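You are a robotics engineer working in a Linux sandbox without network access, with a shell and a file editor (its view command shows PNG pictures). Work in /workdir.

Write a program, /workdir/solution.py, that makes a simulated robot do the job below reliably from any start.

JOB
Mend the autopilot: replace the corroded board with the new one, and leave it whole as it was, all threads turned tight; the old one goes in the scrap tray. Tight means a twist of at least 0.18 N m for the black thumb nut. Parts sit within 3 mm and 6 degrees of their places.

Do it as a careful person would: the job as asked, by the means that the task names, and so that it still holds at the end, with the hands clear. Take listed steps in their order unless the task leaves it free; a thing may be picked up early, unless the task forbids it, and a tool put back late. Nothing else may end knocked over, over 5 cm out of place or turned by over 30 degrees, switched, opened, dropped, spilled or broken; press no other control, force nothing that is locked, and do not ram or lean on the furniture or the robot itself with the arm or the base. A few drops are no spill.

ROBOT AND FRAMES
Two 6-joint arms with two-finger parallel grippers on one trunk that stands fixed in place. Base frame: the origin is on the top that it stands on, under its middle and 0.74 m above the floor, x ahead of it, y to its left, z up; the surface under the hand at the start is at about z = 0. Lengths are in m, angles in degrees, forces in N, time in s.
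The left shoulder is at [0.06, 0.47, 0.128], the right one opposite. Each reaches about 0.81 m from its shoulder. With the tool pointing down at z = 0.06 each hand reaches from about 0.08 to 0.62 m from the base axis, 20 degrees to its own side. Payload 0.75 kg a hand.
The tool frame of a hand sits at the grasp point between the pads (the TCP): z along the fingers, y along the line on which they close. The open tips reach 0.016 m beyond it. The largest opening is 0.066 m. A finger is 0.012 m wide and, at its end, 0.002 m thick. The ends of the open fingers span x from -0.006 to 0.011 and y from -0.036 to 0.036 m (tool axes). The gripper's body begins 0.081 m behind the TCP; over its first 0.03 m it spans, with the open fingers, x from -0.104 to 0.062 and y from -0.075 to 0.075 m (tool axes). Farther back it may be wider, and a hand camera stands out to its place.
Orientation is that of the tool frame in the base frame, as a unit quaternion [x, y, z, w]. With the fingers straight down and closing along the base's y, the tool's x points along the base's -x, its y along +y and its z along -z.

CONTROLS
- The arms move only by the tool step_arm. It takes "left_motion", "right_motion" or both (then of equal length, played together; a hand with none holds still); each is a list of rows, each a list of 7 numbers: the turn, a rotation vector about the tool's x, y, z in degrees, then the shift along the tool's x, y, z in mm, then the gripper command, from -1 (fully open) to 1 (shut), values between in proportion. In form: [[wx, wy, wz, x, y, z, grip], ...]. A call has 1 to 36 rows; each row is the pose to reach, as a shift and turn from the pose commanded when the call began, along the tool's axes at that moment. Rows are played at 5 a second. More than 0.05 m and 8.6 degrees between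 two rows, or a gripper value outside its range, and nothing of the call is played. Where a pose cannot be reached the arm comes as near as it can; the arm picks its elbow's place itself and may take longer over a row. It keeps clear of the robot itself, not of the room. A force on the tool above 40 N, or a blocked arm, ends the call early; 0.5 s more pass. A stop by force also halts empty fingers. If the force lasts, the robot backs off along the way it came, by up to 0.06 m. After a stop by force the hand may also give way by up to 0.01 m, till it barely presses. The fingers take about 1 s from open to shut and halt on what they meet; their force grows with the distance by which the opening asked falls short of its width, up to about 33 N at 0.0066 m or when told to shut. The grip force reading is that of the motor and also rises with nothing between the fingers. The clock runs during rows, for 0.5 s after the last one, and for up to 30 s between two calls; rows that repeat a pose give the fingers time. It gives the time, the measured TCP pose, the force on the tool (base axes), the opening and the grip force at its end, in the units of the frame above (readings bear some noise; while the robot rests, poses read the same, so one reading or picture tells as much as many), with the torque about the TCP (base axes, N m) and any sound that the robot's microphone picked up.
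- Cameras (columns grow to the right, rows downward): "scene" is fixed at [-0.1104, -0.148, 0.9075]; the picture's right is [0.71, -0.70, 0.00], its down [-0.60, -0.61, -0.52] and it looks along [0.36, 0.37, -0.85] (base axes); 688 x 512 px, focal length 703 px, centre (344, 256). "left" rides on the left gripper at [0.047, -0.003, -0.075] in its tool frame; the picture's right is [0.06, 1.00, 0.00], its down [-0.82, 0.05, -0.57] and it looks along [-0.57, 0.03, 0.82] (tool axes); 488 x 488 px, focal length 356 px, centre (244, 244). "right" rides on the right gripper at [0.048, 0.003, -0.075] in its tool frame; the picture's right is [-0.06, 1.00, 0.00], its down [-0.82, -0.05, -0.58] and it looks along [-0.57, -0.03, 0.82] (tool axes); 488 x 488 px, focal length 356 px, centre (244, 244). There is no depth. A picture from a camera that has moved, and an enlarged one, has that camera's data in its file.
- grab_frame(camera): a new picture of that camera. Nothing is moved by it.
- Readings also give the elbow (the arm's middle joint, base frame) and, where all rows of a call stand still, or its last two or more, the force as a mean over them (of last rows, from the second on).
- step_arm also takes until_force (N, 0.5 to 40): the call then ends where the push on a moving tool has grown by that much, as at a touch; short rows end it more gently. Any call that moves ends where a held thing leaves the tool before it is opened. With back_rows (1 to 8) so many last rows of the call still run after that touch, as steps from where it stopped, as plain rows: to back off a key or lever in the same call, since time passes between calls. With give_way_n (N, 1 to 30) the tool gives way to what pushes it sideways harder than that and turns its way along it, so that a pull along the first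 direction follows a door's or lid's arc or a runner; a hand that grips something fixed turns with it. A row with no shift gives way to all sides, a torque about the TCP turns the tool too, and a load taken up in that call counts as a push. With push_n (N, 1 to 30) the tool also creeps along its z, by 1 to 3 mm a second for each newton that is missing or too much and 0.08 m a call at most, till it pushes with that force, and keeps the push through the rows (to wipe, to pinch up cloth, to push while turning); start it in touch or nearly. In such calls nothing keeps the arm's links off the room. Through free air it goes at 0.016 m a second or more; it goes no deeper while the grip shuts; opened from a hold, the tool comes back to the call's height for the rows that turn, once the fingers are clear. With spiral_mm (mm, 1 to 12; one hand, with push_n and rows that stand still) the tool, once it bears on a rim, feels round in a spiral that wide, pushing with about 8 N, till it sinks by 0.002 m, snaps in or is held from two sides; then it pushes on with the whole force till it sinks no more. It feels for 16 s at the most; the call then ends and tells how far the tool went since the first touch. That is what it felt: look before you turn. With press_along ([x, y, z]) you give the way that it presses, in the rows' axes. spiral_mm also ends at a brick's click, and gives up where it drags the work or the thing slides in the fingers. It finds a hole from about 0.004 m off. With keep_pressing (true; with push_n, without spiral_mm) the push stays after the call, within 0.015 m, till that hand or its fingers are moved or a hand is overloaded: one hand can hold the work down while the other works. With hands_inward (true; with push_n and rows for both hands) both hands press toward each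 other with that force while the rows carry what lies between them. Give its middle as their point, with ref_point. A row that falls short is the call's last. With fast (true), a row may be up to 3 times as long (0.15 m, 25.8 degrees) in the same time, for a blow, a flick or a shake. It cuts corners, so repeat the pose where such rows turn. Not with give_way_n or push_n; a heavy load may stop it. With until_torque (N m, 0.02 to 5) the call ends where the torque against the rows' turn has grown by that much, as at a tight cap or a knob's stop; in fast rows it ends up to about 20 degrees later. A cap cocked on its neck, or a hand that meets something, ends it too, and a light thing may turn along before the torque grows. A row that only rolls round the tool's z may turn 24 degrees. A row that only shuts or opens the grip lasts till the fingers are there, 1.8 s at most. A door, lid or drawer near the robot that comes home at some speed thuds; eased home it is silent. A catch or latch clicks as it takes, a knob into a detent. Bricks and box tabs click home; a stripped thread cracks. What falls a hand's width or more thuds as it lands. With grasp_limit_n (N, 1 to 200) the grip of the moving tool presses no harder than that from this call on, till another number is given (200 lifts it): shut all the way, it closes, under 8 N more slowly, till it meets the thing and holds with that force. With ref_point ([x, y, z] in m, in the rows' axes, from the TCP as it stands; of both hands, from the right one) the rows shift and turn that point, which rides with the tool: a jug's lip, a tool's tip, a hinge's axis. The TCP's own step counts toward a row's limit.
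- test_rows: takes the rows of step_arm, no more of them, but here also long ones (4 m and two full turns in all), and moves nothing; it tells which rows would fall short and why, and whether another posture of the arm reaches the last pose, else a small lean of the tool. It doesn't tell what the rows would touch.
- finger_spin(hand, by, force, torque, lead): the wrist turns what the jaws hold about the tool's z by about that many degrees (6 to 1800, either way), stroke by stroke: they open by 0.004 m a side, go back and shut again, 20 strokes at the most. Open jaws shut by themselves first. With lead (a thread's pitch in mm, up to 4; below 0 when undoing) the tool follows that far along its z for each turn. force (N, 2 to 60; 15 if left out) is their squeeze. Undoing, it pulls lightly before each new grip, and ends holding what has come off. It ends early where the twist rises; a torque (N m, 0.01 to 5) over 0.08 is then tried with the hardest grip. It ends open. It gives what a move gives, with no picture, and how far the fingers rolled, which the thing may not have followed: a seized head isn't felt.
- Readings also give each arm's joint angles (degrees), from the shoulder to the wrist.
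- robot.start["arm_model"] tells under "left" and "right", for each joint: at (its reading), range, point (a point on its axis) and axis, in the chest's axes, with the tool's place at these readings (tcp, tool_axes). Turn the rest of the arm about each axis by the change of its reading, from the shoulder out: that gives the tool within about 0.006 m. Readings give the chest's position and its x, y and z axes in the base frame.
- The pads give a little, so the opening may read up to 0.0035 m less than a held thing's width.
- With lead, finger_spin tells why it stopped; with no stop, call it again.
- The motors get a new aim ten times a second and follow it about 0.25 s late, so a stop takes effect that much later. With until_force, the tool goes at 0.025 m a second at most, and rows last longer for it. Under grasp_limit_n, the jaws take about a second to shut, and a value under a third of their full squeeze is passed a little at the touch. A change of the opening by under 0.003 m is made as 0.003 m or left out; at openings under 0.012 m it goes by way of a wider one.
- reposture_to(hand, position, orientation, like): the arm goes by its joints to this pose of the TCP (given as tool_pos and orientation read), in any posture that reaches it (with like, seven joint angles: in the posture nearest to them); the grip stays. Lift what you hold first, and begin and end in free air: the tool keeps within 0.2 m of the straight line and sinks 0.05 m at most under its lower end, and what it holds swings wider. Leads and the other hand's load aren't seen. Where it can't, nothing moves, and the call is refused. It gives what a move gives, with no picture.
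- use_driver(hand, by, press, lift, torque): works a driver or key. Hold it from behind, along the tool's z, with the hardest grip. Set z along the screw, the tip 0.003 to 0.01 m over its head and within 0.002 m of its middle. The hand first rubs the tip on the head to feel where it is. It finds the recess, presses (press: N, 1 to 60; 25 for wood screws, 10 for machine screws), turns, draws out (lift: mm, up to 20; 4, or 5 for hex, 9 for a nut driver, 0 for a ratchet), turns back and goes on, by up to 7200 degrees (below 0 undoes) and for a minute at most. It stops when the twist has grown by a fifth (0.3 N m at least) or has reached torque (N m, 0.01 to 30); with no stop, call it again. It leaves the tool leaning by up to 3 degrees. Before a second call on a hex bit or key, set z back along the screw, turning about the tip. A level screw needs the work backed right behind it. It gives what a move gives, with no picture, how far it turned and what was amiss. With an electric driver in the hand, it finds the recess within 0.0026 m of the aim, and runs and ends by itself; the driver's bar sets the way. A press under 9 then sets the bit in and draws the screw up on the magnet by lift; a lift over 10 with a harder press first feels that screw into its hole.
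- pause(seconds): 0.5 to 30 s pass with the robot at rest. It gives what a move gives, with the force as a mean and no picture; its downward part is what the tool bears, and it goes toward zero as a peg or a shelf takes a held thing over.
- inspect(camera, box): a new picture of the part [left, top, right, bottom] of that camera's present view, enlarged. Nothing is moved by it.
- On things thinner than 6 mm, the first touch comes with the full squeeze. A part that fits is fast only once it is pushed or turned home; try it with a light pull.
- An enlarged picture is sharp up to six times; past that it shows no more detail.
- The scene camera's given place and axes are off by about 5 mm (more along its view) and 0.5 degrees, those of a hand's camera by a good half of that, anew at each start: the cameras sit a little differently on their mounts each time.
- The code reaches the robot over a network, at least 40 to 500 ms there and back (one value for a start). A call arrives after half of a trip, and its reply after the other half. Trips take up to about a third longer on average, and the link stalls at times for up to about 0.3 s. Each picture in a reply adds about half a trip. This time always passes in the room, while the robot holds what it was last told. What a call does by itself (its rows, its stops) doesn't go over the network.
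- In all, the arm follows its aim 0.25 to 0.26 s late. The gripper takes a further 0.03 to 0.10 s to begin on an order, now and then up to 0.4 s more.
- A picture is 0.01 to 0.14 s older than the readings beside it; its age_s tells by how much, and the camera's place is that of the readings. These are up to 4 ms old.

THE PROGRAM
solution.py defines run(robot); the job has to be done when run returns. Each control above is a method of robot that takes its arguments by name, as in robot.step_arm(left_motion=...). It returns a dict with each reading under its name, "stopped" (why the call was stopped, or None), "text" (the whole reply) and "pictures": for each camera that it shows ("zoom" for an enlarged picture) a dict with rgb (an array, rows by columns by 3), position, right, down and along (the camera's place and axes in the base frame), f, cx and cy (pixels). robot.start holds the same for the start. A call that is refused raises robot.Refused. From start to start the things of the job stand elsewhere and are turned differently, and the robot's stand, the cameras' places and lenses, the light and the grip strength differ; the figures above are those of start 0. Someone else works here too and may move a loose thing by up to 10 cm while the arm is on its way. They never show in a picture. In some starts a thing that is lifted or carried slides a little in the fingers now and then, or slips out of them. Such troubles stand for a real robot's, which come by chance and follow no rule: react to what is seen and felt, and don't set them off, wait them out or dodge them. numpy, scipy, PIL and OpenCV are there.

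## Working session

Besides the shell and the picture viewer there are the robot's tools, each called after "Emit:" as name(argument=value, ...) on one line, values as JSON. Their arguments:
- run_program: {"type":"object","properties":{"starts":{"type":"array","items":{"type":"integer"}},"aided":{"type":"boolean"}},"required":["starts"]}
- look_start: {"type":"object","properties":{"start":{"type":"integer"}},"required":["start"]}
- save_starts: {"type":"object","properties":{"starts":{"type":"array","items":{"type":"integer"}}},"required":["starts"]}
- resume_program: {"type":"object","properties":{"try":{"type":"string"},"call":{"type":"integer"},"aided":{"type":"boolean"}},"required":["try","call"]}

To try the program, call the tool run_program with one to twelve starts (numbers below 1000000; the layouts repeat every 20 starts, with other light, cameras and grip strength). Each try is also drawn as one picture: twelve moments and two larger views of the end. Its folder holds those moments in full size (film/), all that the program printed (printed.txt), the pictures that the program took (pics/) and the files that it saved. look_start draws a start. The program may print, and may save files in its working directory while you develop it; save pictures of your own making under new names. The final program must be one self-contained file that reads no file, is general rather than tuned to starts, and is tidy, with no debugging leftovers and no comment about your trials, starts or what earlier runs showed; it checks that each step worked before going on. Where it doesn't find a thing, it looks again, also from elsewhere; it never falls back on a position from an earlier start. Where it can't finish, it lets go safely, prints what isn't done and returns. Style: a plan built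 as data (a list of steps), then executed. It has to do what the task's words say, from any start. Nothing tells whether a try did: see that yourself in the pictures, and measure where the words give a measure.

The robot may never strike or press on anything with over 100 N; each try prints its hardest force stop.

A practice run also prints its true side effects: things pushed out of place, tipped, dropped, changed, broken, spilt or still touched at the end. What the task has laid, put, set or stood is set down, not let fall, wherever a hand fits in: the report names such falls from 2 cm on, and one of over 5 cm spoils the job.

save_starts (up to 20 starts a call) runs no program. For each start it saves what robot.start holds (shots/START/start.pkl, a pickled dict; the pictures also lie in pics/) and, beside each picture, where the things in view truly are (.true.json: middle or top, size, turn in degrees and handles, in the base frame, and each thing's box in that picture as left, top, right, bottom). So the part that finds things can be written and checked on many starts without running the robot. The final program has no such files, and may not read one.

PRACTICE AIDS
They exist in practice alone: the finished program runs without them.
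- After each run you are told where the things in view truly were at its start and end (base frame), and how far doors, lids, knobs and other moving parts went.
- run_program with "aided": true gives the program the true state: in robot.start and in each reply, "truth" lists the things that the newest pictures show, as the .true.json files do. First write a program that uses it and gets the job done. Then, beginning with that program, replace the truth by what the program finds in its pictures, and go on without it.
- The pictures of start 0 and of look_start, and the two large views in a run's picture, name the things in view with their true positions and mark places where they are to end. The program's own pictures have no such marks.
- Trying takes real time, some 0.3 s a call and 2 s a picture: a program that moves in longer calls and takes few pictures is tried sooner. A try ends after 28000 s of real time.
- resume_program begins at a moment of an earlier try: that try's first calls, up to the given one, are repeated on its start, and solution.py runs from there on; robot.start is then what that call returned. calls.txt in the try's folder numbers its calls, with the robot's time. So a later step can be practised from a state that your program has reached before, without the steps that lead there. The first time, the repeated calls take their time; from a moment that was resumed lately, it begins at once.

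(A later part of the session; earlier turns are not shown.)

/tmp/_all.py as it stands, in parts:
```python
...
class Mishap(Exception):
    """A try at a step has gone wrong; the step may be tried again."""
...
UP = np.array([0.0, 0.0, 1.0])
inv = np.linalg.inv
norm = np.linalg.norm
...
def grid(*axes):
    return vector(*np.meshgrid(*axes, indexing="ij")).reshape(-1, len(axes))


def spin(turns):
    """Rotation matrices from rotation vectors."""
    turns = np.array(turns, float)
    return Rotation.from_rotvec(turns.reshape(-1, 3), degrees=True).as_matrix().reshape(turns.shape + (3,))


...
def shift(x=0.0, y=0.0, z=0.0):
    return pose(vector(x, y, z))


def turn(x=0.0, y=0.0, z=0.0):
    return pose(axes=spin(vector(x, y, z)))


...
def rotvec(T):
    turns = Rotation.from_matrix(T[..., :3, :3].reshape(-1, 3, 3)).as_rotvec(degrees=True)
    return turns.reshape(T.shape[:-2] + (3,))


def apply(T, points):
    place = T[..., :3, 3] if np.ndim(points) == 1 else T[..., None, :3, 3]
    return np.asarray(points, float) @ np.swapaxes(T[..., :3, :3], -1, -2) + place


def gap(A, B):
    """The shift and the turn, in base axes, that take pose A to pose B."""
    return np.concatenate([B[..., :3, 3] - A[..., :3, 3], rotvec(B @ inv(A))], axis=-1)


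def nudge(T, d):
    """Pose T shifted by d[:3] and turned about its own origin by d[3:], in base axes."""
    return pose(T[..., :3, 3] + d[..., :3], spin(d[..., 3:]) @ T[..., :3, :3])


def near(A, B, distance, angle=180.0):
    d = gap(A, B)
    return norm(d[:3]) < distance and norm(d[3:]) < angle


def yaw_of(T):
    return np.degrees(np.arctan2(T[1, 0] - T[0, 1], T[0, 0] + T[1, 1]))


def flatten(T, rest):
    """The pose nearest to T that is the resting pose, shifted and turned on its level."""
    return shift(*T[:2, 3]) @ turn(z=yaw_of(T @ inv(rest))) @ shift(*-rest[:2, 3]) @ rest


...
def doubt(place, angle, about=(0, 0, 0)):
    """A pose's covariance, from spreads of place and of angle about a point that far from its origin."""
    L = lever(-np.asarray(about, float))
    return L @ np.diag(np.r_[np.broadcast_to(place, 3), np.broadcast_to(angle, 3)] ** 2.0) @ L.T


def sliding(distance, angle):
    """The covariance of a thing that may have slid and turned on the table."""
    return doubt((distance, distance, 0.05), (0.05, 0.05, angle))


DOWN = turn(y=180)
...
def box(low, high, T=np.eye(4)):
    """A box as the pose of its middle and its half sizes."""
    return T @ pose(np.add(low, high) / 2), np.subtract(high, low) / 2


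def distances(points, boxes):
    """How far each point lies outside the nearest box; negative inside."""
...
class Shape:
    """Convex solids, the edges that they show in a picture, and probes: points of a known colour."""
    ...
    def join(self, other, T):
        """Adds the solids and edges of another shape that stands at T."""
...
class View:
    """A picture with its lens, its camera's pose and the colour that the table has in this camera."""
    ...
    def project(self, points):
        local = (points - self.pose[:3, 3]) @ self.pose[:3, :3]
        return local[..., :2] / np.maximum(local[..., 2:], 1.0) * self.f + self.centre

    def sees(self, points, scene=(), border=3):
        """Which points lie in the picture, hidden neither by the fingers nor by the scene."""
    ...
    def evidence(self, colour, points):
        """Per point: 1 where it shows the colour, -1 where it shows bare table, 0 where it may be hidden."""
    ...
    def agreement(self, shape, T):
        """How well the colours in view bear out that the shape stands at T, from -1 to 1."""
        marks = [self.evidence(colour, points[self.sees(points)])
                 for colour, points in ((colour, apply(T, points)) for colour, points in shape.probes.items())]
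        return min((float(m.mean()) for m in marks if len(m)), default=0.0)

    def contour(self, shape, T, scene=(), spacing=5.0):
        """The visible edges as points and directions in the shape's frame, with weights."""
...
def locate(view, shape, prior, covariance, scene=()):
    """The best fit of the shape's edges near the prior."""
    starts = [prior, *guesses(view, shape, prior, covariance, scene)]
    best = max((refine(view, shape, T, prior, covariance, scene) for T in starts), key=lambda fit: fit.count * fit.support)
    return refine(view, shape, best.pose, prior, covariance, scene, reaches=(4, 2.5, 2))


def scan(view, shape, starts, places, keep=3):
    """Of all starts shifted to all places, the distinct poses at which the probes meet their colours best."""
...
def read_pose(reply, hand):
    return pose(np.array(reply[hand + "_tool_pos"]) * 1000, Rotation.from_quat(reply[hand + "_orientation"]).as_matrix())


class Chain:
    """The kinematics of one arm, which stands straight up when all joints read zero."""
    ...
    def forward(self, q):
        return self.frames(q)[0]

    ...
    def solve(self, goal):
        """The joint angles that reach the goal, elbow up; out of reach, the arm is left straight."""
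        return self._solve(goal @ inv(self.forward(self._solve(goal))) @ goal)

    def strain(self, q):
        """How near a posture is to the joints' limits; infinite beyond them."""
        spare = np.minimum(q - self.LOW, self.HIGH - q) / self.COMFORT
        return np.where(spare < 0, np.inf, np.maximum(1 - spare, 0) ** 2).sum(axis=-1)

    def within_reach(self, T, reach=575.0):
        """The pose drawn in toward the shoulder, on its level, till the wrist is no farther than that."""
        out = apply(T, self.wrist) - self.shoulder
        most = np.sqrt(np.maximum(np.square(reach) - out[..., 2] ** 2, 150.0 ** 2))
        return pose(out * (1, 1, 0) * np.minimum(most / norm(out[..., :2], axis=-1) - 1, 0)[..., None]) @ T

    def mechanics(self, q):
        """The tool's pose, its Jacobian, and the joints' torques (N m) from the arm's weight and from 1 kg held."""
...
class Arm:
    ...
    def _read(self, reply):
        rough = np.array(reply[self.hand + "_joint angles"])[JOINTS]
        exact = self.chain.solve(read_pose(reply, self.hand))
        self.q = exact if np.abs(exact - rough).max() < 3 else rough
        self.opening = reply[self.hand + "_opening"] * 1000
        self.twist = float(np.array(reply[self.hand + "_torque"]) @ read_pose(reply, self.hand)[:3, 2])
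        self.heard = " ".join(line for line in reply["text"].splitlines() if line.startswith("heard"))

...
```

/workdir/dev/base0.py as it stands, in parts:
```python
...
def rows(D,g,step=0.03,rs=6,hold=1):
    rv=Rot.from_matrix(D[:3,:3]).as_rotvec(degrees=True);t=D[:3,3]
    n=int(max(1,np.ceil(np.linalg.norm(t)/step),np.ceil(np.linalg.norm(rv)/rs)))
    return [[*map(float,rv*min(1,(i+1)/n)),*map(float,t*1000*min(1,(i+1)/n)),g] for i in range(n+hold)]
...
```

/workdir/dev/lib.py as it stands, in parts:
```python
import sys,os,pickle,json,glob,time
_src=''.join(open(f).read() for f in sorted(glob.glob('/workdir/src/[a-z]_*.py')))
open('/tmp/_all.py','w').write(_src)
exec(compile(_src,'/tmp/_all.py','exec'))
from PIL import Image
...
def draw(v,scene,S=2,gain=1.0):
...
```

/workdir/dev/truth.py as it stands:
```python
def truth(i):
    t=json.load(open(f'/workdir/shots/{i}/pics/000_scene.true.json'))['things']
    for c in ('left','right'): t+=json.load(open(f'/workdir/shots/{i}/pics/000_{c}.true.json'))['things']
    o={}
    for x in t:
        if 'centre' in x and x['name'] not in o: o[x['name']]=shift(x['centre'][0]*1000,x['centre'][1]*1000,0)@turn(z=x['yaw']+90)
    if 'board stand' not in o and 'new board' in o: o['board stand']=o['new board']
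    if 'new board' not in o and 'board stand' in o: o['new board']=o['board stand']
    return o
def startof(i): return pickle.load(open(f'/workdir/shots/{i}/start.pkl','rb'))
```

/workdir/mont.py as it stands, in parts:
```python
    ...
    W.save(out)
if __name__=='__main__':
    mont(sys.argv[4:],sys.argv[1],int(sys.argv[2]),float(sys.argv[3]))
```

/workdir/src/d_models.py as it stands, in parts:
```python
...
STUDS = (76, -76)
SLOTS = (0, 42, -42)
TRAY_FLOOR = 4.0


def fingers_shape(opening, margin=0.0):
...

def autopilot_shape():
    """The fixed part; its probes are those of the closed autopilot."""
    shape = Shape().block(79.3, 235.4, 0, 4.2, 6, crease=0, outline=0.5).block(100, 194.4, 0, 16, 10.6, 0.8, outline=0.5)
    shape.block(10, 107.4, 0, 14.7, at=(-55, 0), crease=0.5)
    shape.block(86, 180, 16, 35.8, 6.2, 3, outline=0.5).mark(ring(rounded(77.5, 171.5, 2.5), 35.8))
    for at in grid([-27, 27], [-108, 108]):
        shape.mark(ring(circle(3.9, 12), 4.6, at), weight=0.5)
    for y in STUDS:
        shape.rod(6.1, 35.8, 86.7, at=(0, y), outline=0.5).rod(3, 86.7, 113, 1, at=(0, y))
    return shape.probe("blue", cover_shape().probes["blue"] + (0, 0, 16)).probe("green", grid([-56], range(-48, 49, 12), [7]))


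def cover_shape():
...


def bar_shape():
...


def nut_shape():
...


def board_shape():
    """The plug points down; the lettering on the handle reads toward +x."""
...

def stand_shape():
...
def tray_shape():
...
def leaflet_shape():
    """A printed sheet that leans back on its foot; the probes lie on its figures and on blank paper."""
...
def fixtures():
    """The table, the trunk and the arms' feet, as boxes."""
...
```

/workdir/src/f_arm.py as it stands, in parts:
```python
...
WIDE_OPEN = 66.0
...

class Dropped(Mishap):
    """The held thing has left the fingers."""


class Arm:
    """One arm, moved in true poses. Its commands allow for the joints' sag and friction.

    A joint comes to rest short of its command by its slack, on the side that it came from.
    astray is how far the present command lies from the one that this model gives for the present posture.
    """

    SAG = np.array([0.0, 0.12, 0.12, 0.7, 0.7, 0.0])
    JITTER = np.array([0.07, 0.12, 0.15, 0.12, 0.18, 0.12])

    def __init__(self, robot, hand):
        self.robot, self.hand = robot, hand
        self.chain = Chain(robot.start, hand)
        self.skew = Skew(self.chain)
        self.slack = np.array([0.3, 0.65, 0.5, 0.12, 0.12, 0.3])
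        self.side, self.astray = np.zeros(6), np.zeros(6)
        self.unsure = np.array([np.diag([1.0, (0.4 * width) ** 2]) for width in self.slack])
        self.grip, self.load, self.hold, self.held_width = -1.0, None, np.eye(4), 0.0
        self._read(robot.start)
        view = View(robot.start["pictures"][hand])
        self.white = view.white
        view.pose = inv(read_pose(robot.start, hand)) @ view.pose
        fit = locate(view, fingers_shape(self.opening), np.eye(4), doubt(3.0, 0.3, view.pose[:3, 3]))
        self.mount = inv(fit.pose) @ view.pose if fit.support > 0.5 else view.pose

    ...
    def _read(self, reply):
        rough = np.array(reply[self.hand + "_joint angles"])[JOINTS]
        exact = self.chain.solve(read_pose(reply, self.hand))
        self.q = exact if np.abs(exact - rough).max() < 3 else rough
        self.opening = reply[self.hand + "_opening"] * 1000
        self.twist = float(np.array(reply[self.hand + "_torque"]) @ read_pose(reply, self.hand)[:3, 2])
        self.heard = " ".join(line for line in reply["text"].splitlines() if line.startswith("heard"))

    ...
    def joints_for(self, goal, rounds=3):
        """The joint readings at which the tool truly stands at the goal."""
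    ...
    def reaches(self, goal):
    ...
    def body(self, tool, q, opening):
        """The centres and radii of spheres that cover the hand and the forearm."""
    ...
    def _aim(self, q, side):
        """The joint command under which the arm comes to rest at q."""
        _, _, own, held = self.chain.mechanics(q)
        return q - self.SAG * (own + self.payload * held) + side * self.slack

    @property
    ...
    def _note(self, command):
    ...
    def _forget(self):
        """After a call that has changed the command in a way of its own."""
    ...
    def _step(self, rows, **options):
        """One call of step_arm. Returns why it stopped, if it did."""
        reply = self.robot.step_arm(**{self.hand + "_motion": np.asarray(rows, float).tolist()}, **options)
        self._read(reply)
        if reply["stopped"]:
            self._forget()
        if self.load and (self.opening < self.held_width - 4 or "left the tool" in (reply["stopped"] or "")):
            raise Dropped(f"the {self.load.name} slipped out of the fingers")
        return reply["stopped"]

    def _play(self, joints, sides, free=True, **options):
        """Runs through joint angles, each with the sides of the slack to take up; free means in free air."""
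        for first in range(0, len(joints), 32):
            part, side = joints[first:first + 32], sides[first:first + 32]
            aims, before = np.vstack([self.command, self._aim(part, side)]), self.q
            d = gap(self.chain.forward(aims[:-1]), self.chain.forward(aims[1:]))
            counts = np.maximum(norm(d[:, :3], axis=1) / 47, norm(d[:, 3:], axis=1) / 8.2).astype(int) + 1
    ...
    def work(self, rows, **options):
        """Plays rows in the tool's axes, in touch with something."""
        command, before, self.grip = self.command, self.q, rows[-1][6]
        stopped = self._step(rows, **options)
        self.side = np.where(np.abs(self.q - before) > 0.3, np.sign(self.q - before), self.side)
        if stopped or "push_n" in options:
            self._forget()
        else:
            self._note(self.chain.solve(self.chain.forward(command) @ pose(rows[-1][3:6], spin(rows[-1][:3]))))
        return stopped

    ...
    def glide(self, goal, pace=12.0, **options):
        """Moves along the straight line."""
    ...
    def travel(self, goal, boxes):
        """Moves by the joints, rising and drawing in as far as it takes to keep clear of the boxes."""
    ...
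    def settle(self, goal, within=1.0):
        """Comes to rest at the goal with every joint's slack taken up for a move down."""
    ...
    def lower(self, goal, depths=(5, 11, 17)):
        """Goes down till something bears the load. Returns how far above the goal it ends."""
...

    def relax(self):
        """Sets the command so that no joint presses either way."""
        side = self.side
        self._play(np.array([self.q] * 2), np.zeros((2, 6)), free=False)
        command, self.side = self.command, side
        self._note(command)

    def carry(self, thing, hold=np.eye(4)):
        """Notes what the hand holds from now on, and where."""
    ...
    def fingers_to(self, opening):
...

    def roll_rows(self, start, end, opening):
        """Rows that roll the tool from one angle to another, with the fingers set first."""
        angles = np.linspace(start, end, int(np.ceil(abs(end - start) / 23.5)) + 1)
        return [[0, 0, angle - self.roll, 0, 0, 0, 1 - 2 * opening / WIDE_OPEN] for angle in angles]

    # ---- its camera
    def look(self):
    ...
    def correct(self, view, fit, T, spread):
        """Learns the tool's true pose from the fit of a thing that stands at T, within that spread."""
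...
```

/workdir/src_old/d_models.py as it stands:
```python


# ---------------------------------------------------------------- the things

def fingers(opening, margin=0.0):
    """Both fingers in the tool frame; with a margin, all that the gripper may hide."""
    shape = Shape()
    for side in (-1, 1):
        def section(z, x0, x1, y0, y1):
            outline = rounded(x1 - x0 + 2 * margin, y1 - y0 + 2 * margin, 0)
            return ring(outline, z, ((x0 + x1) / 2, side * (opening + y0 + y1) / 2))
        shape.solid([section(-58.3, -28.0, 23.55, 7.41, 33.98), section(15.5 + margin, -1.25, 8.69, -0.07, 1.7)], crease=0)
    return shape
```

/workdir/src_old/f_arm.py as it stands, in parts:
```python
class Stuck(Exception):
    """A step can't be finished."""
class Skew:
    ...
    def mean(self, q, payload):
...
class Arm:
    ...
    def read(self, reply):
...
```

```bash
cd /workdir; python3 - <<'E'
import re
p='src/f_arm.py';s=open(p).read()
s=s.replace('''    SAG = np.array([0.0, 0.12, 0.12, 0.7, 0.7, 0.0])
''','''    SAG = np.array([0.0, 0.12, 0.12, 0.7, 0.7, 0.0])
    GIVE = np.array([0.25, 0.22, 0.33, 0.7, 0.7, 0.7])
''')
s=s.replace('''        return q - self.SAG * (own + self.payload * held) + side * self.slack
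''','''        return q - self.SAG * own - self.GIVE * self.payload * held + side * self.slack
''')
s=s.replace('''        self.twist = float(''','''        self.push = reply[self.hand + "_ft_force"][2]
        self.twist = float(''')
s=s.replace('''        reply = self.robot.step_arm(**{self.hand + "_motion": np.asarray(rows, float).tolist()}, **options)
        self._read(reply)
        if reply["stopped"]:
            self._forget()
        if self.load and (self.opening < self.held_width - 4 or "left the tool" in (reply["stopped"] or "")):
            raise Dropped(f"the {self.load.name} slipped out of the fingers")
        return reply["stopped"]
''','''        try:
            reply = self.robot.step_arm(**{self.hand + "_motion": np.asarray(rows, float).tolist()}, **options)
        except self.robot.Refused as refusal:
            raise Mishap(f"a move of the {self.hand} arm was refused: {refusal}") from refusal
        self._read(reply)
        if reply["stopped"]:
            self._forget()
        thing = self.load
        if thing and (self.opening < self.held_width - 4 or "left the tool" in (reply["stopped"] or "")):
            thing.lose(self.pose @ self.hold)
            self.carry(None)
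            raise Mishap(f"the {thing.name} slipped out of the fingers")
        return reply["stopped"]
''')
s=s.replace('''class Dropped(Mishap):
    """The held thing has left the fingers."""


''','')
s=s.replace('''        if stopped or "push_n" in options:
            self._forget()
        else:
            self._note(''','''        if not stopped:
            self._note(''')
s=s.replace('''    def relax(self):
        """Sets the command so that no joint presses either way."""
        side = self.side
        self._play(np.array([self.q] * 2), np.zeros((2, 6)), free=False)
        command, self.side = self.command, side
        self._note(command)
''','''    def press(self, newtons):
        """Bears straight down with about that force where the tool is; with none, no joint presses either way."""
        side, held = self.side, self.chain.mechanics(self.q)[3]
        now = self.q + self.command - self._aim(self.q, 0)
        then = self.q + self.GIVE * held * newtons / 9.81
        self._play(now + (then - now) * np.array([[0.35], [0.7], [1], [1], [1]]), np.zeros((5, 6)), free=False)
        command, self.side = self.command, side
        self._note(command)
''')
s=s.replace('''    def roll_rows(self, start, end, opening):
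        """Rows that roll the tool from one angle to another, with the fingers set first."""
        angles = np.linspace(start, end, int(np.ceil(abs(end - start) / 23.5)) + 1)
        return [[0, 0, angle - self.roll, 0, 0, 0, 1 - 2 * opening / WIDE_OPEN] for angle in angles]
''','''    def roll_to(self, roll, rise=(0, 0, 0), **options):
        """Rolls the tool to that angle of the last joint, and shifts the command by rise, in base axes."""
        by, move = roll - self.roll, self.pose[:3, :3].T @ rise
        count = int(np.ceil(abs(by) / 23.5))
        shares = [*np.linspace(0, 1, count + 1)[1:], 1, 1]
        return self.work([[0, 0, by * share, *(move * share), self.grip] for share in shares], **options)
''')
open(p,'w').write(s)
E
cat > src/g_bench.py <<'E'


# ---------------------------------------------------------------- the things on the bench

class Grasps:
    """Ways to hold a thing: tool poses in its frame and their costs, its width, and the opening to come with."""

    def __init__(self, width, opening, tips, yaws, leans, best=0.0, middle=3.7):
        yaw, lean = grid(yaws, leans).T
        axes = turn(z=yaw) @ DOWN @ turn(y=lean)
        lowest = apply(axes, [(-1.25, 0, 16), (8.7, 0, 16)])[..., 2].min(axis=-1)
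        pad = apply(axes, (middle, 0, 10))
        self.poses = shift(-pad[:, 0], -pad[:, 1], tips - lowest) @ axes
        self.costs = 0.6 * ((lean - best) / 40) ** 2
        self.width, self.opening = width, opening


class Thing:
    """Something on the bench: it lies by itself, is on another thing, or is in a hand.

    period is the turn after which it looks the same. seat is its place in the autopilot, and
    hovers are the heights over the seat at which the hand pauses to look; the first is clear of it.
    """

    def __init__(self, name, shape, period=360, grasps=None, seat=None, hovers=(), mass=0.0):
        self.name, self.shape, self.period, self.grasps = name, shape, period, grasps
        self.seat, self.hovers, self.mass = seat, hovers, mass
        self.rest = np.eye(4)
        self.put(None)

    def put(self, local, on=None, spread=3.0):
        """Notes its pose, in the frame of what it is on, and by how many mm that may be off."""
        self.local, self.on, self.spread, self.lost = local, on, spread, False

    def lose(self, T):
        self.put(flatten(T, self.rest), spread=15.0)
        self.lost = True

    @property
    def root(self):
        return self.on or self

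    @property
    def pose(self):
        if self.on is None:
            return self.local
        return None if self.on.pose is None else self.on.pose @ self.local


def make_things():
    leans = np.arange(-40, 41, 10)
    nut = Grasps(26.5, 42, 3.5, range(0, 360, 30), [0], middle=0)
    board = Grasps(12, 36, 51, (0, 180), np.arange(-60, 61, 7.5), best=-12)
    things = [Thing("autopilot", autopilot_shape()), Thing("leaflet", leaflet_shape()),
              Thing("tray", tray_shape(), 90), Thing("stand", stand_shape(), 180),
              Thing("cover", cover_shape(), 180, Grasps(13.5, 40, 92, (90, 270), leans), shift(z=16), (112,), 0.27),
              Thing("bar", bar_shape(), 180, Grasps(16, 40, 2.5, (90, 270), leans), shift(z=86.7), (55, 34))]
    for name, y in zip(("left nut", "right nut"), STUDS):
        things.append(Thing(name, nut_shape(), 10, nut, shift(0, y, 104), (42, 21)))
    for name, y in zip(("new board", "old board", "second board", "third board"), (SLOTS[0], *SLOTS)):
        things.append(Thing(name, board_shape(), 180, board, shift(0, y, 20), (80, 22)))
    return {thing.name: thing for thing in things}


class Bench:
    """What is known of where the things are, and how pictures keep that up to date."""

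    def __init__(self):
        self.things = make_things()
        self.autopilot = self["autopilot"]
        for thing in self.things.values():
            if thing.seat is not None:
                thing.put(thing.seat, self.autopilot)
        self["new board"].put(ON_STAND, self["stand"])

    def __getitem__(self, name):
        return self.things[name]

    def placed(self):
        return [thing for thing in self.things.values() if thing.pose is not None]

    def loose(self):
        return [thing for thing in self.placed() if thing.on is None and thing is not self.autopilot]

    def whole(self, root):
        """The shape of a thing with all that is on it."""
        shape = Shape().join(root.shape, np.eye(4))
        shape.probes = root.shape.probes
        for other in self.things.values():
            if other.on is root:
                shape.join(other.shape, other.local)
        return shape

    def scene(self, root):
        """The other things, which may hide it."""
        return [(thing.shape, thing.pose) for thing in self.placed() if thing.root is not root and not thing.lost]

    def boxes(self, without=None):
        return fixtures() + [(thing.pose @ middle, half) for thing in self.placed() if thing is not without
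                             for middle, half in thing.shape.boxes]

    def take_bearings(self, view, arm):
        """Corrects the arm's true pose by the autopilot, if enough of that is in view."""
        T, shape, scene = self.autopilot.pose, self.whole(self.autopilot), self.scene(self.autopilot)
        if view.contour(shape, T, scene)[2].sum() < 50:
            return False
        fit = locate(view, shape, T, arm.blur(T), scene)
        if fit.support < 0.45 or fit.count < 50:
            return False
        arm.correct(view, fit, T, np.zeros((6, 6)))
        return True

    def _candidates(self, view, thing):
        """Poses that the colours in view suggest: anywhere, or within a shove of where the thing last was."""
        places = grid(np.arange(-40, 760, 7), np.arange(-580, 581, 7), [0])
        if thing.pose is not None:
            places = places[norm(places[:, :2] - thing.pose[:2, 3], axis=1) < 180]
        yaws = np.arange(-50, 51, 5.0) if thing.period == 360 else np.arange(0, thing.period, 10.0)
        found = scan(view, thing.shape, turn(z=yaws) @ thing.rest, places[view.sees(places, border=-80)])
        others = [other.pose for other in self.placed() if other.root is not thing and not other.lost]
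        return [T for _, T in found if not any(near(T, other, 22) for other in others)]

    def find(self, view, arm, thing):
        """Looks for a thing that lies by itself. Both its edges and its colours have to bear it out."""
        shape, scene, best, merit = self.whole(thing), self.scene(thing), None, 0.95
        starts = [(T, 6.0, 0.0) for T in self._candidates(view, thing)]
        if thing.pose is not None:
            starts = [(thing.pose, thing.spread, 0.1)] + [s for s in starts if not near(s[0], thing.pose, thing.spread + 3, 8)]
        for T, spread, bonus in starts:
            blur = arm.blur(T) if arm else doubt(5, 0.4, view.pose[:3, 3] - T[:3, 3])
            fit = locate(view, shape, T, sliding(spread, min(spread, 4)) + blur, scene)
            worth = fit.support + view.agreement(shape, fit.pose) + bonus
            if fit.support > 0.4 and fit.count > 10 and worth > merit:
                best, merit = fit, worth
        if best:
            self._accept(view, arm, thing, best)
        return bool(best)

    def _accept(self, view, arm, thing, fit):
        if arm:
            arm.correct(view, fit, flatten(fit.pose, thing.rest), sliding(50, 30))
        way = fit.pose[:3, 3] - view.pose[:3, 3]
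        T = flatten(pose(way * (thing.rest[2, 3] - fit.pose[2, 3]) / min(way[2], -100)) @ fit.pose, thing.rest)
        turns = np.round(yaw_of((thing.rest if thing.pose is None else thing.pose) @ inv(T)) / thing.period)
        thing.put(nudge(T, np.r_[0, 0, 0, 0, 0, turns * thing.period]), spread=2.0 if arm else 10.0)

    def refresh(self, view):
        """Follows up the things that the scene camera no longer shows in their places."""
        for thing in self.loose():
            before = thing.pose, None, thing.spread
            if view.agreement(thing.shape, thing.pose) < -0.2 and self.find(view, None, thing):
                if near(before[0], thing.pose, 20, 15):
                    thing.put(*before)
E
python3 - <<'E'
p='/workdir/src/d_models.py';s=open(p).read()
s=s.replace("TRAY_FLOOR = 4.0\n","TRAY_FLOOR = 4.0\nON_STAND = shift(z=5)\n")
open(p,'w').write(s)
E
cat > src/h_job.py <<'E'


# ---------------------------------------------------------------- the job

TRIES = 6
FULL_ROLL = 160.0
TIGHT = 0.28
TABLE_HOVER = 45.0


class Places:
    """Poses at which a thing may be set down, in the frame of what it goes on, and their costs."""

    def __init__(self, on, poses, costs=0.0):
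        self.on, self.poses = on, poses.reshape(-1, 4, 4)
        self.costs = np.broadcast_to(costs, poses.shape[:-2]).ravel()

    @property
    def frame(self):
        return self.on.pose if self.on else np.eye(4)


def lettering(view, T):
    """The white print on the handle of a board at T, seen from straight above."""
    points = grid(np.arange(-22, 22.1, 0.4), np.arange(-5.2, 5.3, 0.4), [66])
    pixels = view.project(apply(T, points)).astype(np.float32).reshape(-1, 27, 2)
    return cv2.remap(view.tone.min(axis=2), pixels[..., 0], pixels[..., 1], cv2.INTER_LINEAR)


class Job:
    def __init__(self, robot):
        self.robot, self.bench = robot, Bench()
        self.autopilot = self.bench.autopilot
        self.arms = [Arm(robot, "left"), Arm(robot, "right")]
        self.first_view = View(robot.start["pictures"]["scene"])
        self.print_on_old = None

    # ---- getting about

    def other(self, arm):
        return self.arms[arm is self.arms[0]]

    def obstacles(self, arm):
        other = self.other(arm)
        centres, radii = other.body(other.pose, other.q, other.opening)
        hand = box((centres - radii[:, None])[:-3].min(axis=0), (centres + radii[:, None])[:-3].max(axis=0))
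        return self.bench.boxes() + [hand]

    def park(self, arm):
        """Takes the hand high up to its own side, looking toward the middle."""
        side = np.sign(arm.chain.shoulder[1])
        goal = shift(270, 410 * side, 290) @ turn(z=-90 * side) @ DOWN
        if not near(arm.pose, goal, 40, 20):
            arm.travel(goal, self.obstacles(arm))

    def go(self, arm, goal):
        self.park(self.other(arm))
        if not near(arm.pose, goal, 6, 3):
            arm.travel(goal, self.obstacles(arm))

    def rise(self, arm, height):
        arm.glide(arm.chain.within_reach(shift(z=height) @ arm.pose, 590))

    # ---- looking

    def overview(self):
        return View(self.robot.grab_frame(camera="scene")["pictures"]["scene"], self.first_view.white)

    def lookouts(self, thing):
        """Arms and poses from which to look: first at where the thing last was, then all over the table."""
        aims = [] if thing.pose is None else [thing.pose[:2, 3]] * 2
        for k, aim in enumerate([*aims, *grid([150, 420], [-130, 130]), *grid([300], [-400, 400]), *grid([520], [-330, 330])]):
            arm = min(self.arms, key=lambda arm: norm(arm.chain.shoulder[:2] - aim))
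            x, y = aim - arm.chain.shoulder[:2]
            heading = np.degrees(np.arctan2(y, x)) + (70 * np.sign(aim[1]) if k == 1 and aims else 0)
            goal = arm.chain.within_reach(shift(*aim) @ turn(z=heading) @ shift(x=-70, z=290) @ DOWN)
            if arm.reaches(goal):
                yield arm, goal

    def seek(self, thing):
        """Looks for a thing that lies by itself, with the scene camera and then with the hands' cameras."""
        if self.bench.find(self.overview(), None, thing):
            return
        for arm, goal in self.lookouts(thing):
            self.go(arm, goal)
            arm.fingers_to(WIDE_OPEN)
            if self.bench.find(arm.look(), arm, thing):
                return
        raise Stuck(f"the {thing.name} is nowhere to be seen")

    def sight(self, arm, root):
        """Learns from a picture how the hand stands to a thing."""
        view, before = arm.look(), root.pose
        if root is self.autopilot:
            if not self.bench.take_bearings(view, arm) and not arm.load:
                raise Mishap("the autopilot can't be made out")
        elif not self.bench.find(view, arm, root):
            root.lost = True
            raise Mishap(f"the {root.name} isn't where it was")
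        if not near(before, root.pose, 35, 20):
            raise Mishap(f"the {root.name} has been moved")
        return view

    # ---- choosing arm, grasp and place

    def hovers(self, thing, on):
        return thing.hovers if on is self.autopilot else (TABLE_HOVER,)

    def effort(self, arm, thing, tools, on):
        """The cost of holding the thing with the tool at these poses, and of lifting it from there."""
        poses = np.stack([tools, shift(z=self.hovers(thing, on)[0]) @ tools])
        q = arm.joints_for(poses, 1)
        cost = arm.chain.strain(q).sum(axis=0)
        ok = np.isfinite(cost)
        room = arm.room(poses[:, ok], q[:, ok], self.bench.boxes(thing), thing.grasps.opening)
        cost[ok] += np.where(room < 0.25, np.inf, 4 * np.maximum(1 - room, 0) ** 2).sum(axis=0)
        if on is self.autopilot:
            cost += np.sum((self.autopilot.pose - tools)[..., :2, 3] * tools[..., :2, 0], axis=-1) / 100
        return cost

    def place_costs(self, arm, thing, grasps, places):
        return self.effort(arm, thing, places.frame @ places.poses @ grasps[:, None], places.on) + places.costs

    def choose(self, thing, places):
        """The arm and the grasp with which the thing is best taken to one of the places; None if there is none."""
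        grasps, choices = thing.grasps, []
        for arm in self.arms:
            costs = grasps.costs + self.effort(arm, thing, thing.pose @ grasps.poses, thing.on)
            for k in np.argsort(costs)[:np.isfinite(costs).sum()]:
                if costs[k] < min((choice[0] for choice in choices), default=np.inf):
                    choices.append((costs[k] + self.place_costs(arm, thing, grasps.poses[k:k + 1], places).min(), arm, k))
        cost, arm, k = min(choices, key=lambda choice: choice[0], default=(np.inf, None, 0))
        if np.isinf(cost):
            raise Mishap(f"neither arm has the room and the reach to move the {thing.name}")
        return arm, grasps.poses[k]

    def spots(self, thing):
        """Free places on the table, the nearer to the autopilot the better."""
        poses = pose(grid(np.arange(100, 481, 25), np.arange(-440, 441, 25), [0]))[:, None] @ turn(z=[0, -45, 45, 90])
        free = distances(apply(poses, thing.shape.frame), self.bench.boxes(thing)[1:]).min(axis=-1)
        wanted = 100 if thing.shape.frame[:, 2].max() > 80 else 70
        costs = 8 * np.maximum(1 - free / wanted, 0) ** 2 + norm(gap(self.autopilot.pose, poses)[..., :2], axis=-1) / 400
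        keep = (free > 25) & (costs < costs.min() + 1.5)
        poses, costs = poses[keep], costs[keep] + 0.1 * np.abs(rotvec(poses[keep])[:, 2]) / 45
        if thing.period < 90:
            return Places(None, pose(poses[:, :3, 3])[::4, None] @ turn(z=np.arange(0, 360, 60)), costs[::4, None])
        return Places(None, poses, costs)

    def seats(self, thing):
        return Places(self.autopilot, thing.seat @ turn(z=np.arange(0, 360, 30) if thing.period < 90 else 0))

    def in_tray(self):
        x, y, yaw = grid([-18, 0, 18], [-18, 0, 18], np.arange(0, 360, 15)).T
        return Places(self.bench["tray"], shift(x, y, TRAY_FLOOR) @ turn(z=yaw), np.hypot(x, y) / 40)

    # ---- taking and setting down

    def survey_for(self, thing, places):
        """Brings the hand that is to move the thing to where it sees all of it."""
        arm, grasp = self.choose(thing, places)
        self.go(arm, arm.chain.within_reach(thing.pose @ grasp @ shift(z=-90)))
        arm.fingers_to(WIDE_OPEN)
        return arm, grasp, self.sight(arm, thing.root)

    def approach(self, thing, places):
        """Brings the fingers, by sight, to just over the thing."""
        arm, grasp, _ = self.survey_for(thing, places)
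        arm.fingers_to(thing.grasps.opening)
        arm.glide(shift(z=27) @ thing.pose @ grasp)
        self.sight(arm, thing.root)
        return arm, grasp

    def descend(self, arm, goal):
        if not near(arm.pose, shift(z=27) @ goal, 6, 4):
            arm.glide(shift(z=27) @ goal, pace=8)
        arm.glide(goal, pace=8)
        arm.settle(goal, within=1.5)

    def grip(self, arm, thing):
        arm.fingers_to(0)
        if abs(arm.opening - thing.grasps.width) > 3.5:
            raise Mishap(f"the fingers missed the {thing.name}")

    def lift(self, arm, thing, grasp):
        """Takes the gripped thing up; the pads have lined it up with the hand but for sliding and swinging."""
        off = inv(arm.pose) @ thing.pose @ grasp
        arm.carry(thing, shift(off[0, 3], 0, off[2, 3]) @ turn(y=rotvec(off)[1]) @ inv(grasp))
        goal = shift(z=self.hovers(thing, thing.on)[0]) @ thing.pose @ inv(arm.hold)
        thing.put(None)
        arm.glide(goal, pace=9)

    def take(self, thing, places):
        arm, grasp = self.approach(thing, places)
        self.descend(arm, thing.pose @ grasp)
        self.grip(arm, thing)
        self.lift(arm, thing, grasp)
        return arm

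    def bring(self, arm, places):
        """Carries the load to just over the best of the places, by sight. Returns that place."""
        costs = self.place_costs(arm, arm.load, inv(arm.hold)[None], places)[0]
        if np.isinf(costs.min()):
            raise Mishap(f"there is no place that the {arm.load.name} can be brought to")
        local = places.poses[costs.argmin()]
        for k, height in enumerate(self.hovers(arm.load, places.on)):
            goal = shift(z=height) @ places.frame @ local @ inv(arm.hold)
            arm.glide(goal, pace=9) if k else self.go(arm, goal)
            self.sight(arm, places.on or self.autopilot)
        return local

    def seat(self, arm, T, height, allowed=2.5):
        """Lowers the load from that height to T; where it sits up, tries a little to each side."""
        for offset in ((0, 0), (2.5, 0), (-2.5, 0), (0, 2.5), (0, -2.5)):
            goal = T @ shift(*offset) @ inv(arm.hold)
            if any(offset):
                arm.glide(shift(z=height + 8) @ goal, pace=9)
                arm.look()
                goal = T @ shift(*offset) @ inv(arm.hold)
            arm.settle(shift(z=height) @ goal)
            if arm.lower(goal) < allowed:
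                return
        raise Mishap(f"the {arm.load.name} won't go down into its place")

    def let_go(self, arm, local, on):
        thing = arm.load
        arm.press(0)
        arm.carry(None)
        thing.put(local, on)
        arm.fingers_to(thing.grasps.opening)
        self.rise(arm, 60)

    def set_down(self, arm, places):
        local = self.bring(arm, places)
        allowed = 2.5 if places.on is self.autopilot else 8.0
        self.seat(arm, places.frame @ local, self.hovers(arm.load, places.on)[-1], allowed)
        self.let_go(arm, local, places.on)

    # ---- threads

    def regrip(self, arm, nut, roll, place):
        """Lets go of the nut, rolls back, draws the tool toward the place and grips again."""
        arm.fingers_to(38)
        arm.roll_to(roll, np.clip(0.6 * (place - arm.pose[:3, 3]), -2, 2) + 0.15 * UP * np.sign(roll))
        self.grip(arm, nut)

    def comes_off(self, arm):
        """Whether the gripped nut follows a light pull."""
        start = arm.pose
        arm.glide(shift(z=4) @ start, free=False)
        if arm.pose[2, 3] > start[2, 3] + 1.5:
            return True
        arm.press(0)
        return False

    def come_down_rolled(self, arm, nut, grasp, roll):
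        """Grips the nut on its stud with the last joint at that angle. Returns the grasp."""
        arm.roll_to(roll)
        grasp = grasp @ turn(z=yaw_of(inv(nut.pose @ grasp) @ arm.pose))
        self.descend(arm, nut.pose @ grasp)
        arm.press(0)
        self.grip(arm, nut)
        return grasp

    def tighten(self, arm, nut):
        """Turns the nut down in strokes till the twist rises, then on in small steps till it is tight."""
        idle = [0.1]
        for _ in range(16):
            nut.put(shift(z=max(nut.local[2, 3] - nut.seat[2, 3] - 0.9, 0)) @ nut.seat, self.autopilot)
            self.regrip(arm, nut, -FULL_ROLL, apply(nut.pose, nut.grasps.poses[0, :3, 3]))
            if not arm.roll_to(FULL_ROLL, -0.9 * UP, until_torque=0.1) and arm.twist < np.median(idle) + 0.1:
                idle.append(arm.twist)
                continue
            self.regrip(arm, nut, -FULL_ROLL, apply(nut.pose, nut.grasps.poses[0, :3, 3]))
            twists = []
            while len(twists) < 2 or (twists[-1] > 0.1 and len(twists) < 14):
                arm.roll_to(arm.roll + 8)
                twists.append(arm.twist - np.median(idle))
                if len(twists) > 1 and min(twists[-2:]) > TIGHT - 0.03 or twists[-1] > TIGHT + 0.08:
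                    return
        raise Mishap(f"the {nut.name} doesn't get tight")

    # ---- the steps of the plan

    def survey(self, *things):
        for thing in things:
            self.bench.find(self.first_view, None, thing)
        for arm in self.arms:
            self.park(arm)
        view = self.overview()
        for thing in things:
            if not self.bench.find(view, None, thing) and thing.pose is None:
                self.seek(thing)
        for arm in self.arms:
            self.bench.take_bearings(arm.look(), arm)

    def unscrew(self, nut):
        if nut.on is not self.autopilot:
            return
        arm, grasp = self.approach(nut, self.spots(nut))
        self.come_down_rolled(arm, nut, grasp, FULL_ROLL)
        for stroke in range(16):
            arm.roll_to(-FULL_ROLL, 0.9 * UP)
            nut.put(shift(z=min(nut.local[2, 3] - nut.seat[2, 3] + 0.9, 6)) @ nut.seat, self.autopilot)
            if nut.local[2, 3] > nut.seat[2, 3] + 5 and self.comes_off(arm):
                break
            self.regrip(arm, nut, FULL_ROLL, apply(nut.pose, grasp[:3, 3]))
        else:
            raise Mishap(f"the {nut.name} doesn't come off")
        nut.put(shift(z=3) @ nut.local, self.autopilot)
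        self.lift(arm, nut, grasp @ turn(z=yaw_of(inv(nut.pose @ grasp) @ arm.pose)))
        self.set_down(arm, self.spots(nut))

    def lay_aside(self, thing):
        if thing.on is self.autopilot:
            self.set_down(self.take(thing, self.spots(thing)), self.spots(thing))

    def pick_out(self, old, *others):
        """The board to be replaced is the one of the new board's colour."""
        _, _, view = self.survey_for(old, self.spots(old))
        green = [view.evidence("green", apply(board.pose, grid(range(-30, 31, 3), [-4, 0, 4], [66]))).mean() for board in (old, *others)]
        if max(green) < 0.25:
            raise Mishap("no board matches the new one")
        if np.argmax(green):
            found = others[np.argmax(green) - 1]
            old.seat, found.seat = found.seat, old.seat
            for board in (old, found):
                board.put(board.seat, self.autopilot)
        self.bench["new board"].seat = old.seat
        self.print_on_old = lettering(view, old.pose)

    def scrap(self, board, tray):
        if board.on is not tray:
            self.set_down(self.take(board, self.in_tray()), self.in_tray())

    def tell_ends(self, board):
        """The board is keyed: its lettering has to read the same way as the old one's did."""
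        _, _, view = self.survey_for(board, self.seats(board))
        pattern = self.print_on_old[8:-8, 3:-3]
        match = [cv2.matchTemplate(lettering(view, board.pose @ turn(z=yaw)), pattern, cv2.TM_CCOEFF_NORMED).max() for yaw in (0, 180)]
        if match[1] > match[0]:
            board.root.put(board.root.pose @ turn(z=180))

    def plug_in(self, board):
        arm = self.take(board, self.seats(board))
        local = self.bring(arm, self.seats(board))
        self.seat(arm, self.autopilot.pose @ local, board.hovers[-1], allowed=4.0)
        for newtons in (14, 20, 26, 31, 35):
            arm.press(newtons)
            if "snap" in arm.heard or "click" in arm.heard:
                return self.let_go(arm, local, self.autopilot)
        raise Mishap(f"the {board.name} doesn't snap in")

    def put_back(self, thing):
        self.set_down(self.take(thing, self.seats(thing)), self.seats(thing))

    def screw_on(self, nut):
        if nut.on is self.autopilot:
            arm, grasp = self.approach(nut, self.seats(nut))
            self.come_down_rolled(arm, nut, grasp, -FULL_ROLL)
        else:
            arm = self.take(nut, self.seats(nut))
            self.bring(arm, self.seats(nut))
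            arm.roll_to(-FULL_ROLL)
            T = self.autopilot.pose @ shift(z=6) @ nut.seat
            self.seat(arm, T @ turn(z=yaw_of(inv(T) @ arm.pose @ arm.hold)), nut.hovers[-1] - 6, allowed=4.5)
            arm.press(5)
            arm.roll_to(FULL_ROLL, until_torque=0.15)
            if self.comes_off(arm):
                raise Mishap(f"the {nut.name} hasn't caught its thread")
            arm.carry(None)
            nut.put(shift(z=5) @ nut.seat, self.autopilot)
        self.tighten(arm, nut)
        nut.put(nut.seat, self.autopilot)
        arm.fingers_to(nut.grasps.opening)
        self.rise(arm, 60)

    def withdraw(self):
        for arm in self.arms:
            self.park(arm)

    # ---- when something goes wrong

    def tidy_up(self):
        """Empties the hands and finds what has gone astray."""
        for arm in self.arms:
            if arm.load:
                self.rise(arm, arm.load.hovers[0] if arm.pose[2, 3] < 160 else 0)
                self.set_down(arm, self.spots(arm.load))
            elif arm.pose[2, 3] < 180:
                arm.press(0)
                arm.fingers_to(40)
                self.rise(arm, 60)
        for thing in self.bench.loose():
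            if thing.lost:
                self.seek(thing)

    def perform(self, action, names):
        for attempt in range(TRIES):
            try:
                if attempt:
                    self.tidy_up()
                elif self.bench.loose():
                    self.bench.refresh(self.overview())
                return action(self, *(self.bench[name] for name in names))
            except Mishap as mishap:
                print(f"  {mishap}")
        raise Stuck(f"{TRIES} tries have failed")

    def give_up(self):
        for action in (self.tidy_up, self.withdraw):
            try:
                action()
            except (Mishap, Stuck) as trouble:
                print(f"  {trouble}")


PLAN = [
    ("find the things", Job.survey, ["autopilot", "leaflet", "tray", "stand"]),
    ("undo the left nut and lay it aside", Job.unscrew, ["left nut"]),
    ("undo the right nut and lay it aside", Job.unscrew, ["right nut"]),
    ("lift off the cover", Job.lay_aside, ["cover"]),
    ("lift off the bar", Job.lay_aside, ["bar"]),
    ("pick out the corroded board", Job.pick_out, ["old board", "second board", "third board"]),
    ("put the corroded board in the tray", Job.scrap, ["old board", "tray"]),
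    ("see which way round the new board stands", Job.tell_ends, ["new board"]),
    ("plug in the new board", Job.plug_in, ["new board"]),
    ("put the bar back", Job.put_back, ["bar"]),
    ("put the cover back", Job.put_back, ["cover"]),
    ("screw the right nut on tight", Job.screw_on, ["right nut"]),
    ("screw the left nut on tight", Job.screw_on, ["left nut"]),
    ("take the hands clear", Job.withdraw, []),
]


def run(robot):
    job = Job(robot)
    for number, (words, action, names) in enumerate(PLAN):
        print(words)
        try:
            job.perform(action, names)
        except Stuck as trouble:
            job.give_up()
            print(f"Stopped: {trouble}. Not done: " + "; ".join(step[0] for step in PLAN[number:]))
            return
    print("The autopilot is mended.")
E
python3 -c "exec(open('/workdir/dev/lib.py').read())"
```

```text
(no output)
```

```bash
cd /workdir; cat > dev/fake.py <<'E'
exec(open('/workdir/dev/lib.py').read())
class Fake:
    class Refused(Exception): pass
    def __init__(s,i):
        s.start=startof(i);s.C={h:Chain(s.start,h) for h in('left','right')}
        s.q={h:s.C[h].solve(read_pose(s.start,h)) for h in s.C}
        s.cmd={h:s.C[h].forward(s.q[h]-Arm.SAG*s.C[h].mechanics(s.q[h])[2]) for h in s.C};s.op={h:66 for h in s.C};s.width=20;s.calls=0;s.rows=0;s.path=[];s.tw=0.1;s.pics=0
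    def step_arm(s,left_motion=None,right_motion=None,**k):
        h='left' if left_motion else 'right';rows=np.array(left_motion or right_motion);c=s.C[h]
        assert len(rows)<=36,len(rows)
        Ts=s.cmd[h]@pose(rows[:,3:6],spin(rows[:,:3]));d=gap(np.concatenate([[s.cmd[h]],Ts[:-1]]),Ts)
        ang=norm(d[:,3:],axis=1);pure=np.abs(rows[:,:2]).max()==0
        assert norm(d[:,:3],axis=1).max()<50 and ang.max()<(24 if pure else 8.6),(d,)
        sl=np.array([.3,.65,.5,.12,.12,.3])
        for T in Ts:
            q=c.solve(T);q=q+Arm.SAG*c.mechanics(q)[2];s.q[h]=np.clip(s.q[h],q-sl,q+sl);s.path.append((h,s.q[h]))
        s.cmd[h]=Ts[-1];s.op[h]=max((1-rows[-1,6])*33,s.width);s.calls+=1;s.rows+=len(rows)
        r={'stopped':None,'text':'heard: snap'}
        for h in s.C:
            T=s.C[h].forward(s.q[h]);r.update({h+'_tool_pos':T[:3,3]/1000,h+'_orientation':Rotation.from_matrix(T[:3,:3]).as_quat(),h+'_joint angles':np.insert(s.q[h],2,0),h+'_opening':s.op[h]/1000,h+'_torque':[0,0,-s.tw],h+'_ft_force':[0,0,0]})
        return r
def trial(i,verbose=True,move={}):
    R=Fake(i);job=Job(R);t=truth(i);B=job.bench
    nm={'autopilot':'autopilot cover','leaflet':'leaflet','tray':'scrap tray','stand':'board stand'}
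    def survey(self,*things):
        for th in things: th.put(move.get(th.name,np.eye(4))@t[nm[th.name]])
        for a in self.arms: self.park(a)
    def sight(self,arm,root): R.pics+=1
    Job.sight=sight;Job.overview=lambda s:None;Bench.refresh=lambda s,v:None
    Arm.lower=lambda s,g:(s.glide(g),0)[1];Arm.look=lambda s:None
    Job.comes_off=lambda s,a:a.load is None
    Job.tighten=lambda s,a,n:None
    def wrap(name,f):
        if not hasattr(Job,'_'+name): setattr(Job,'_'+name,getattr(Job,name))
        setattr(Job,name,f)
    def grip(self,arm,thing): R.width=thing.grasps.width;self._grip(arm,thing)
    wrap('grip',grip)
    out=[]
    def choose(self,thing,places):
        arm,g=self._choose(thing,places);T=thing.pose@g
        out.append(f'{thing.name}:{arm.hand[0]} lean {np.degrees(np.arcsin(g[0,2]*g[1,1]-g[1,2]*g[0,1])):.0f} y{yaw_of(g@DOWN):.0f} e{self.effort(arm,thing,T[None],thing.on)[0]:.1f}/{self.place_costs(arm,thing,g[None],places).min():.1f}');return arm,g
    wrap('choose',choose)
    def let_go(self,arm,local,on):
        if on is not self.autopilot: out[-1]+=f' ->({local[0,3]:.0f},{local[1,3]:.0f},{yaw_of(local):.0f})'
        self._let_go(arm,local,on)
    wrap('let_go',let_go)
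    t0=time.time()
    for words,action,names in PLAN:
        if action is Job.survey: action=survey
        if action in(Job.pick_out,Job.tell_ends): continue
        try: job.perform(action,names)
        except Stuck as e: out.append(f'STUCK {words} {e}');break
    print(i,'calls',R.calls,'rows',R.rows,'pics',R.pics,'cpu',round(time.time()-t0,1),' | '.join(out),flush=True)
    return job
if __name__=='__main__':
    for i in sys.argv[1:]: trial(int(i))
E
export OMP_NUM_THREADS=1; python3 dev/fake.py 3 0 7
```

```text
3 calls 187 rows 1779 pics 34 cpu 19.8 left nut:l lean 0 y-90 e-0.8/0.5 ->(150,10,120) | right nut:r lean 0 y90 e-0.8/0.6 ->(175,-90,-120) | cover:l lean 20 y-90 e0.0/0.9 ->(375,335,0) | bar:r lean 10 y90 e0.0/0.7 ->(400,-265,0) | old board:l lean 15 y0 e0.0/0.0 ->(0,0,15) | new board:r lean 15 y0 e0.1/0.0 | bar:r lean 10 y90 e0.0/0.0 | cover:l lean 20 y-90 e0.0/0.0 | right nut:r lean 0 y-60 e0.2/-0.8 | left nut:l lean 0 y150 e0.0/-0.8
0 calls 186 rows 1728 pics 34 cpu 20.4 left nut:l lean 0 y-90 e-0.8/0.5 ->(200,60,180) | right nut:r lean 0 y90 e-0.4/0.6 ->(225,-40,-120) | cover:r lean 40 y90 e-0.0/1.1 ->(400,-340,-45) | bar:l lean 10 y-90 e0.0/0.7 ->(450,310,0) | old board:l lean 15 y0 e0.0/0.0 ->(0,0,30) | new board:r lean 38 y0 e0.0/0.6 | bar:l lean 10 y-90 e0.0/0.0 | cover:r lean 40 y90 e0.0/-0.0 | right nut:r lean 0 y-60 e0.2/-0.4 | left nut:l lean 0 y90 e0.0/-0.8
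  there is no place that the right nut can be brought to
  there is no place that the right nut can be brought to
  there is no place that the right nut can be brought to
  there is no place that the right nut can be brought to
  there is no place that the right nut can be brought to
  there is no place that the right nut can be brought to
7 calls 72 rows 659 pics 5 cpu 7.4 left nut:l lean 0 y-90 e-0.7/0.5 ->(200,110,120) | right nut:r lean 0 y90 e-0.8/0.5 | STUCK undo the right nut and lay it aside 6 tries have failed
```

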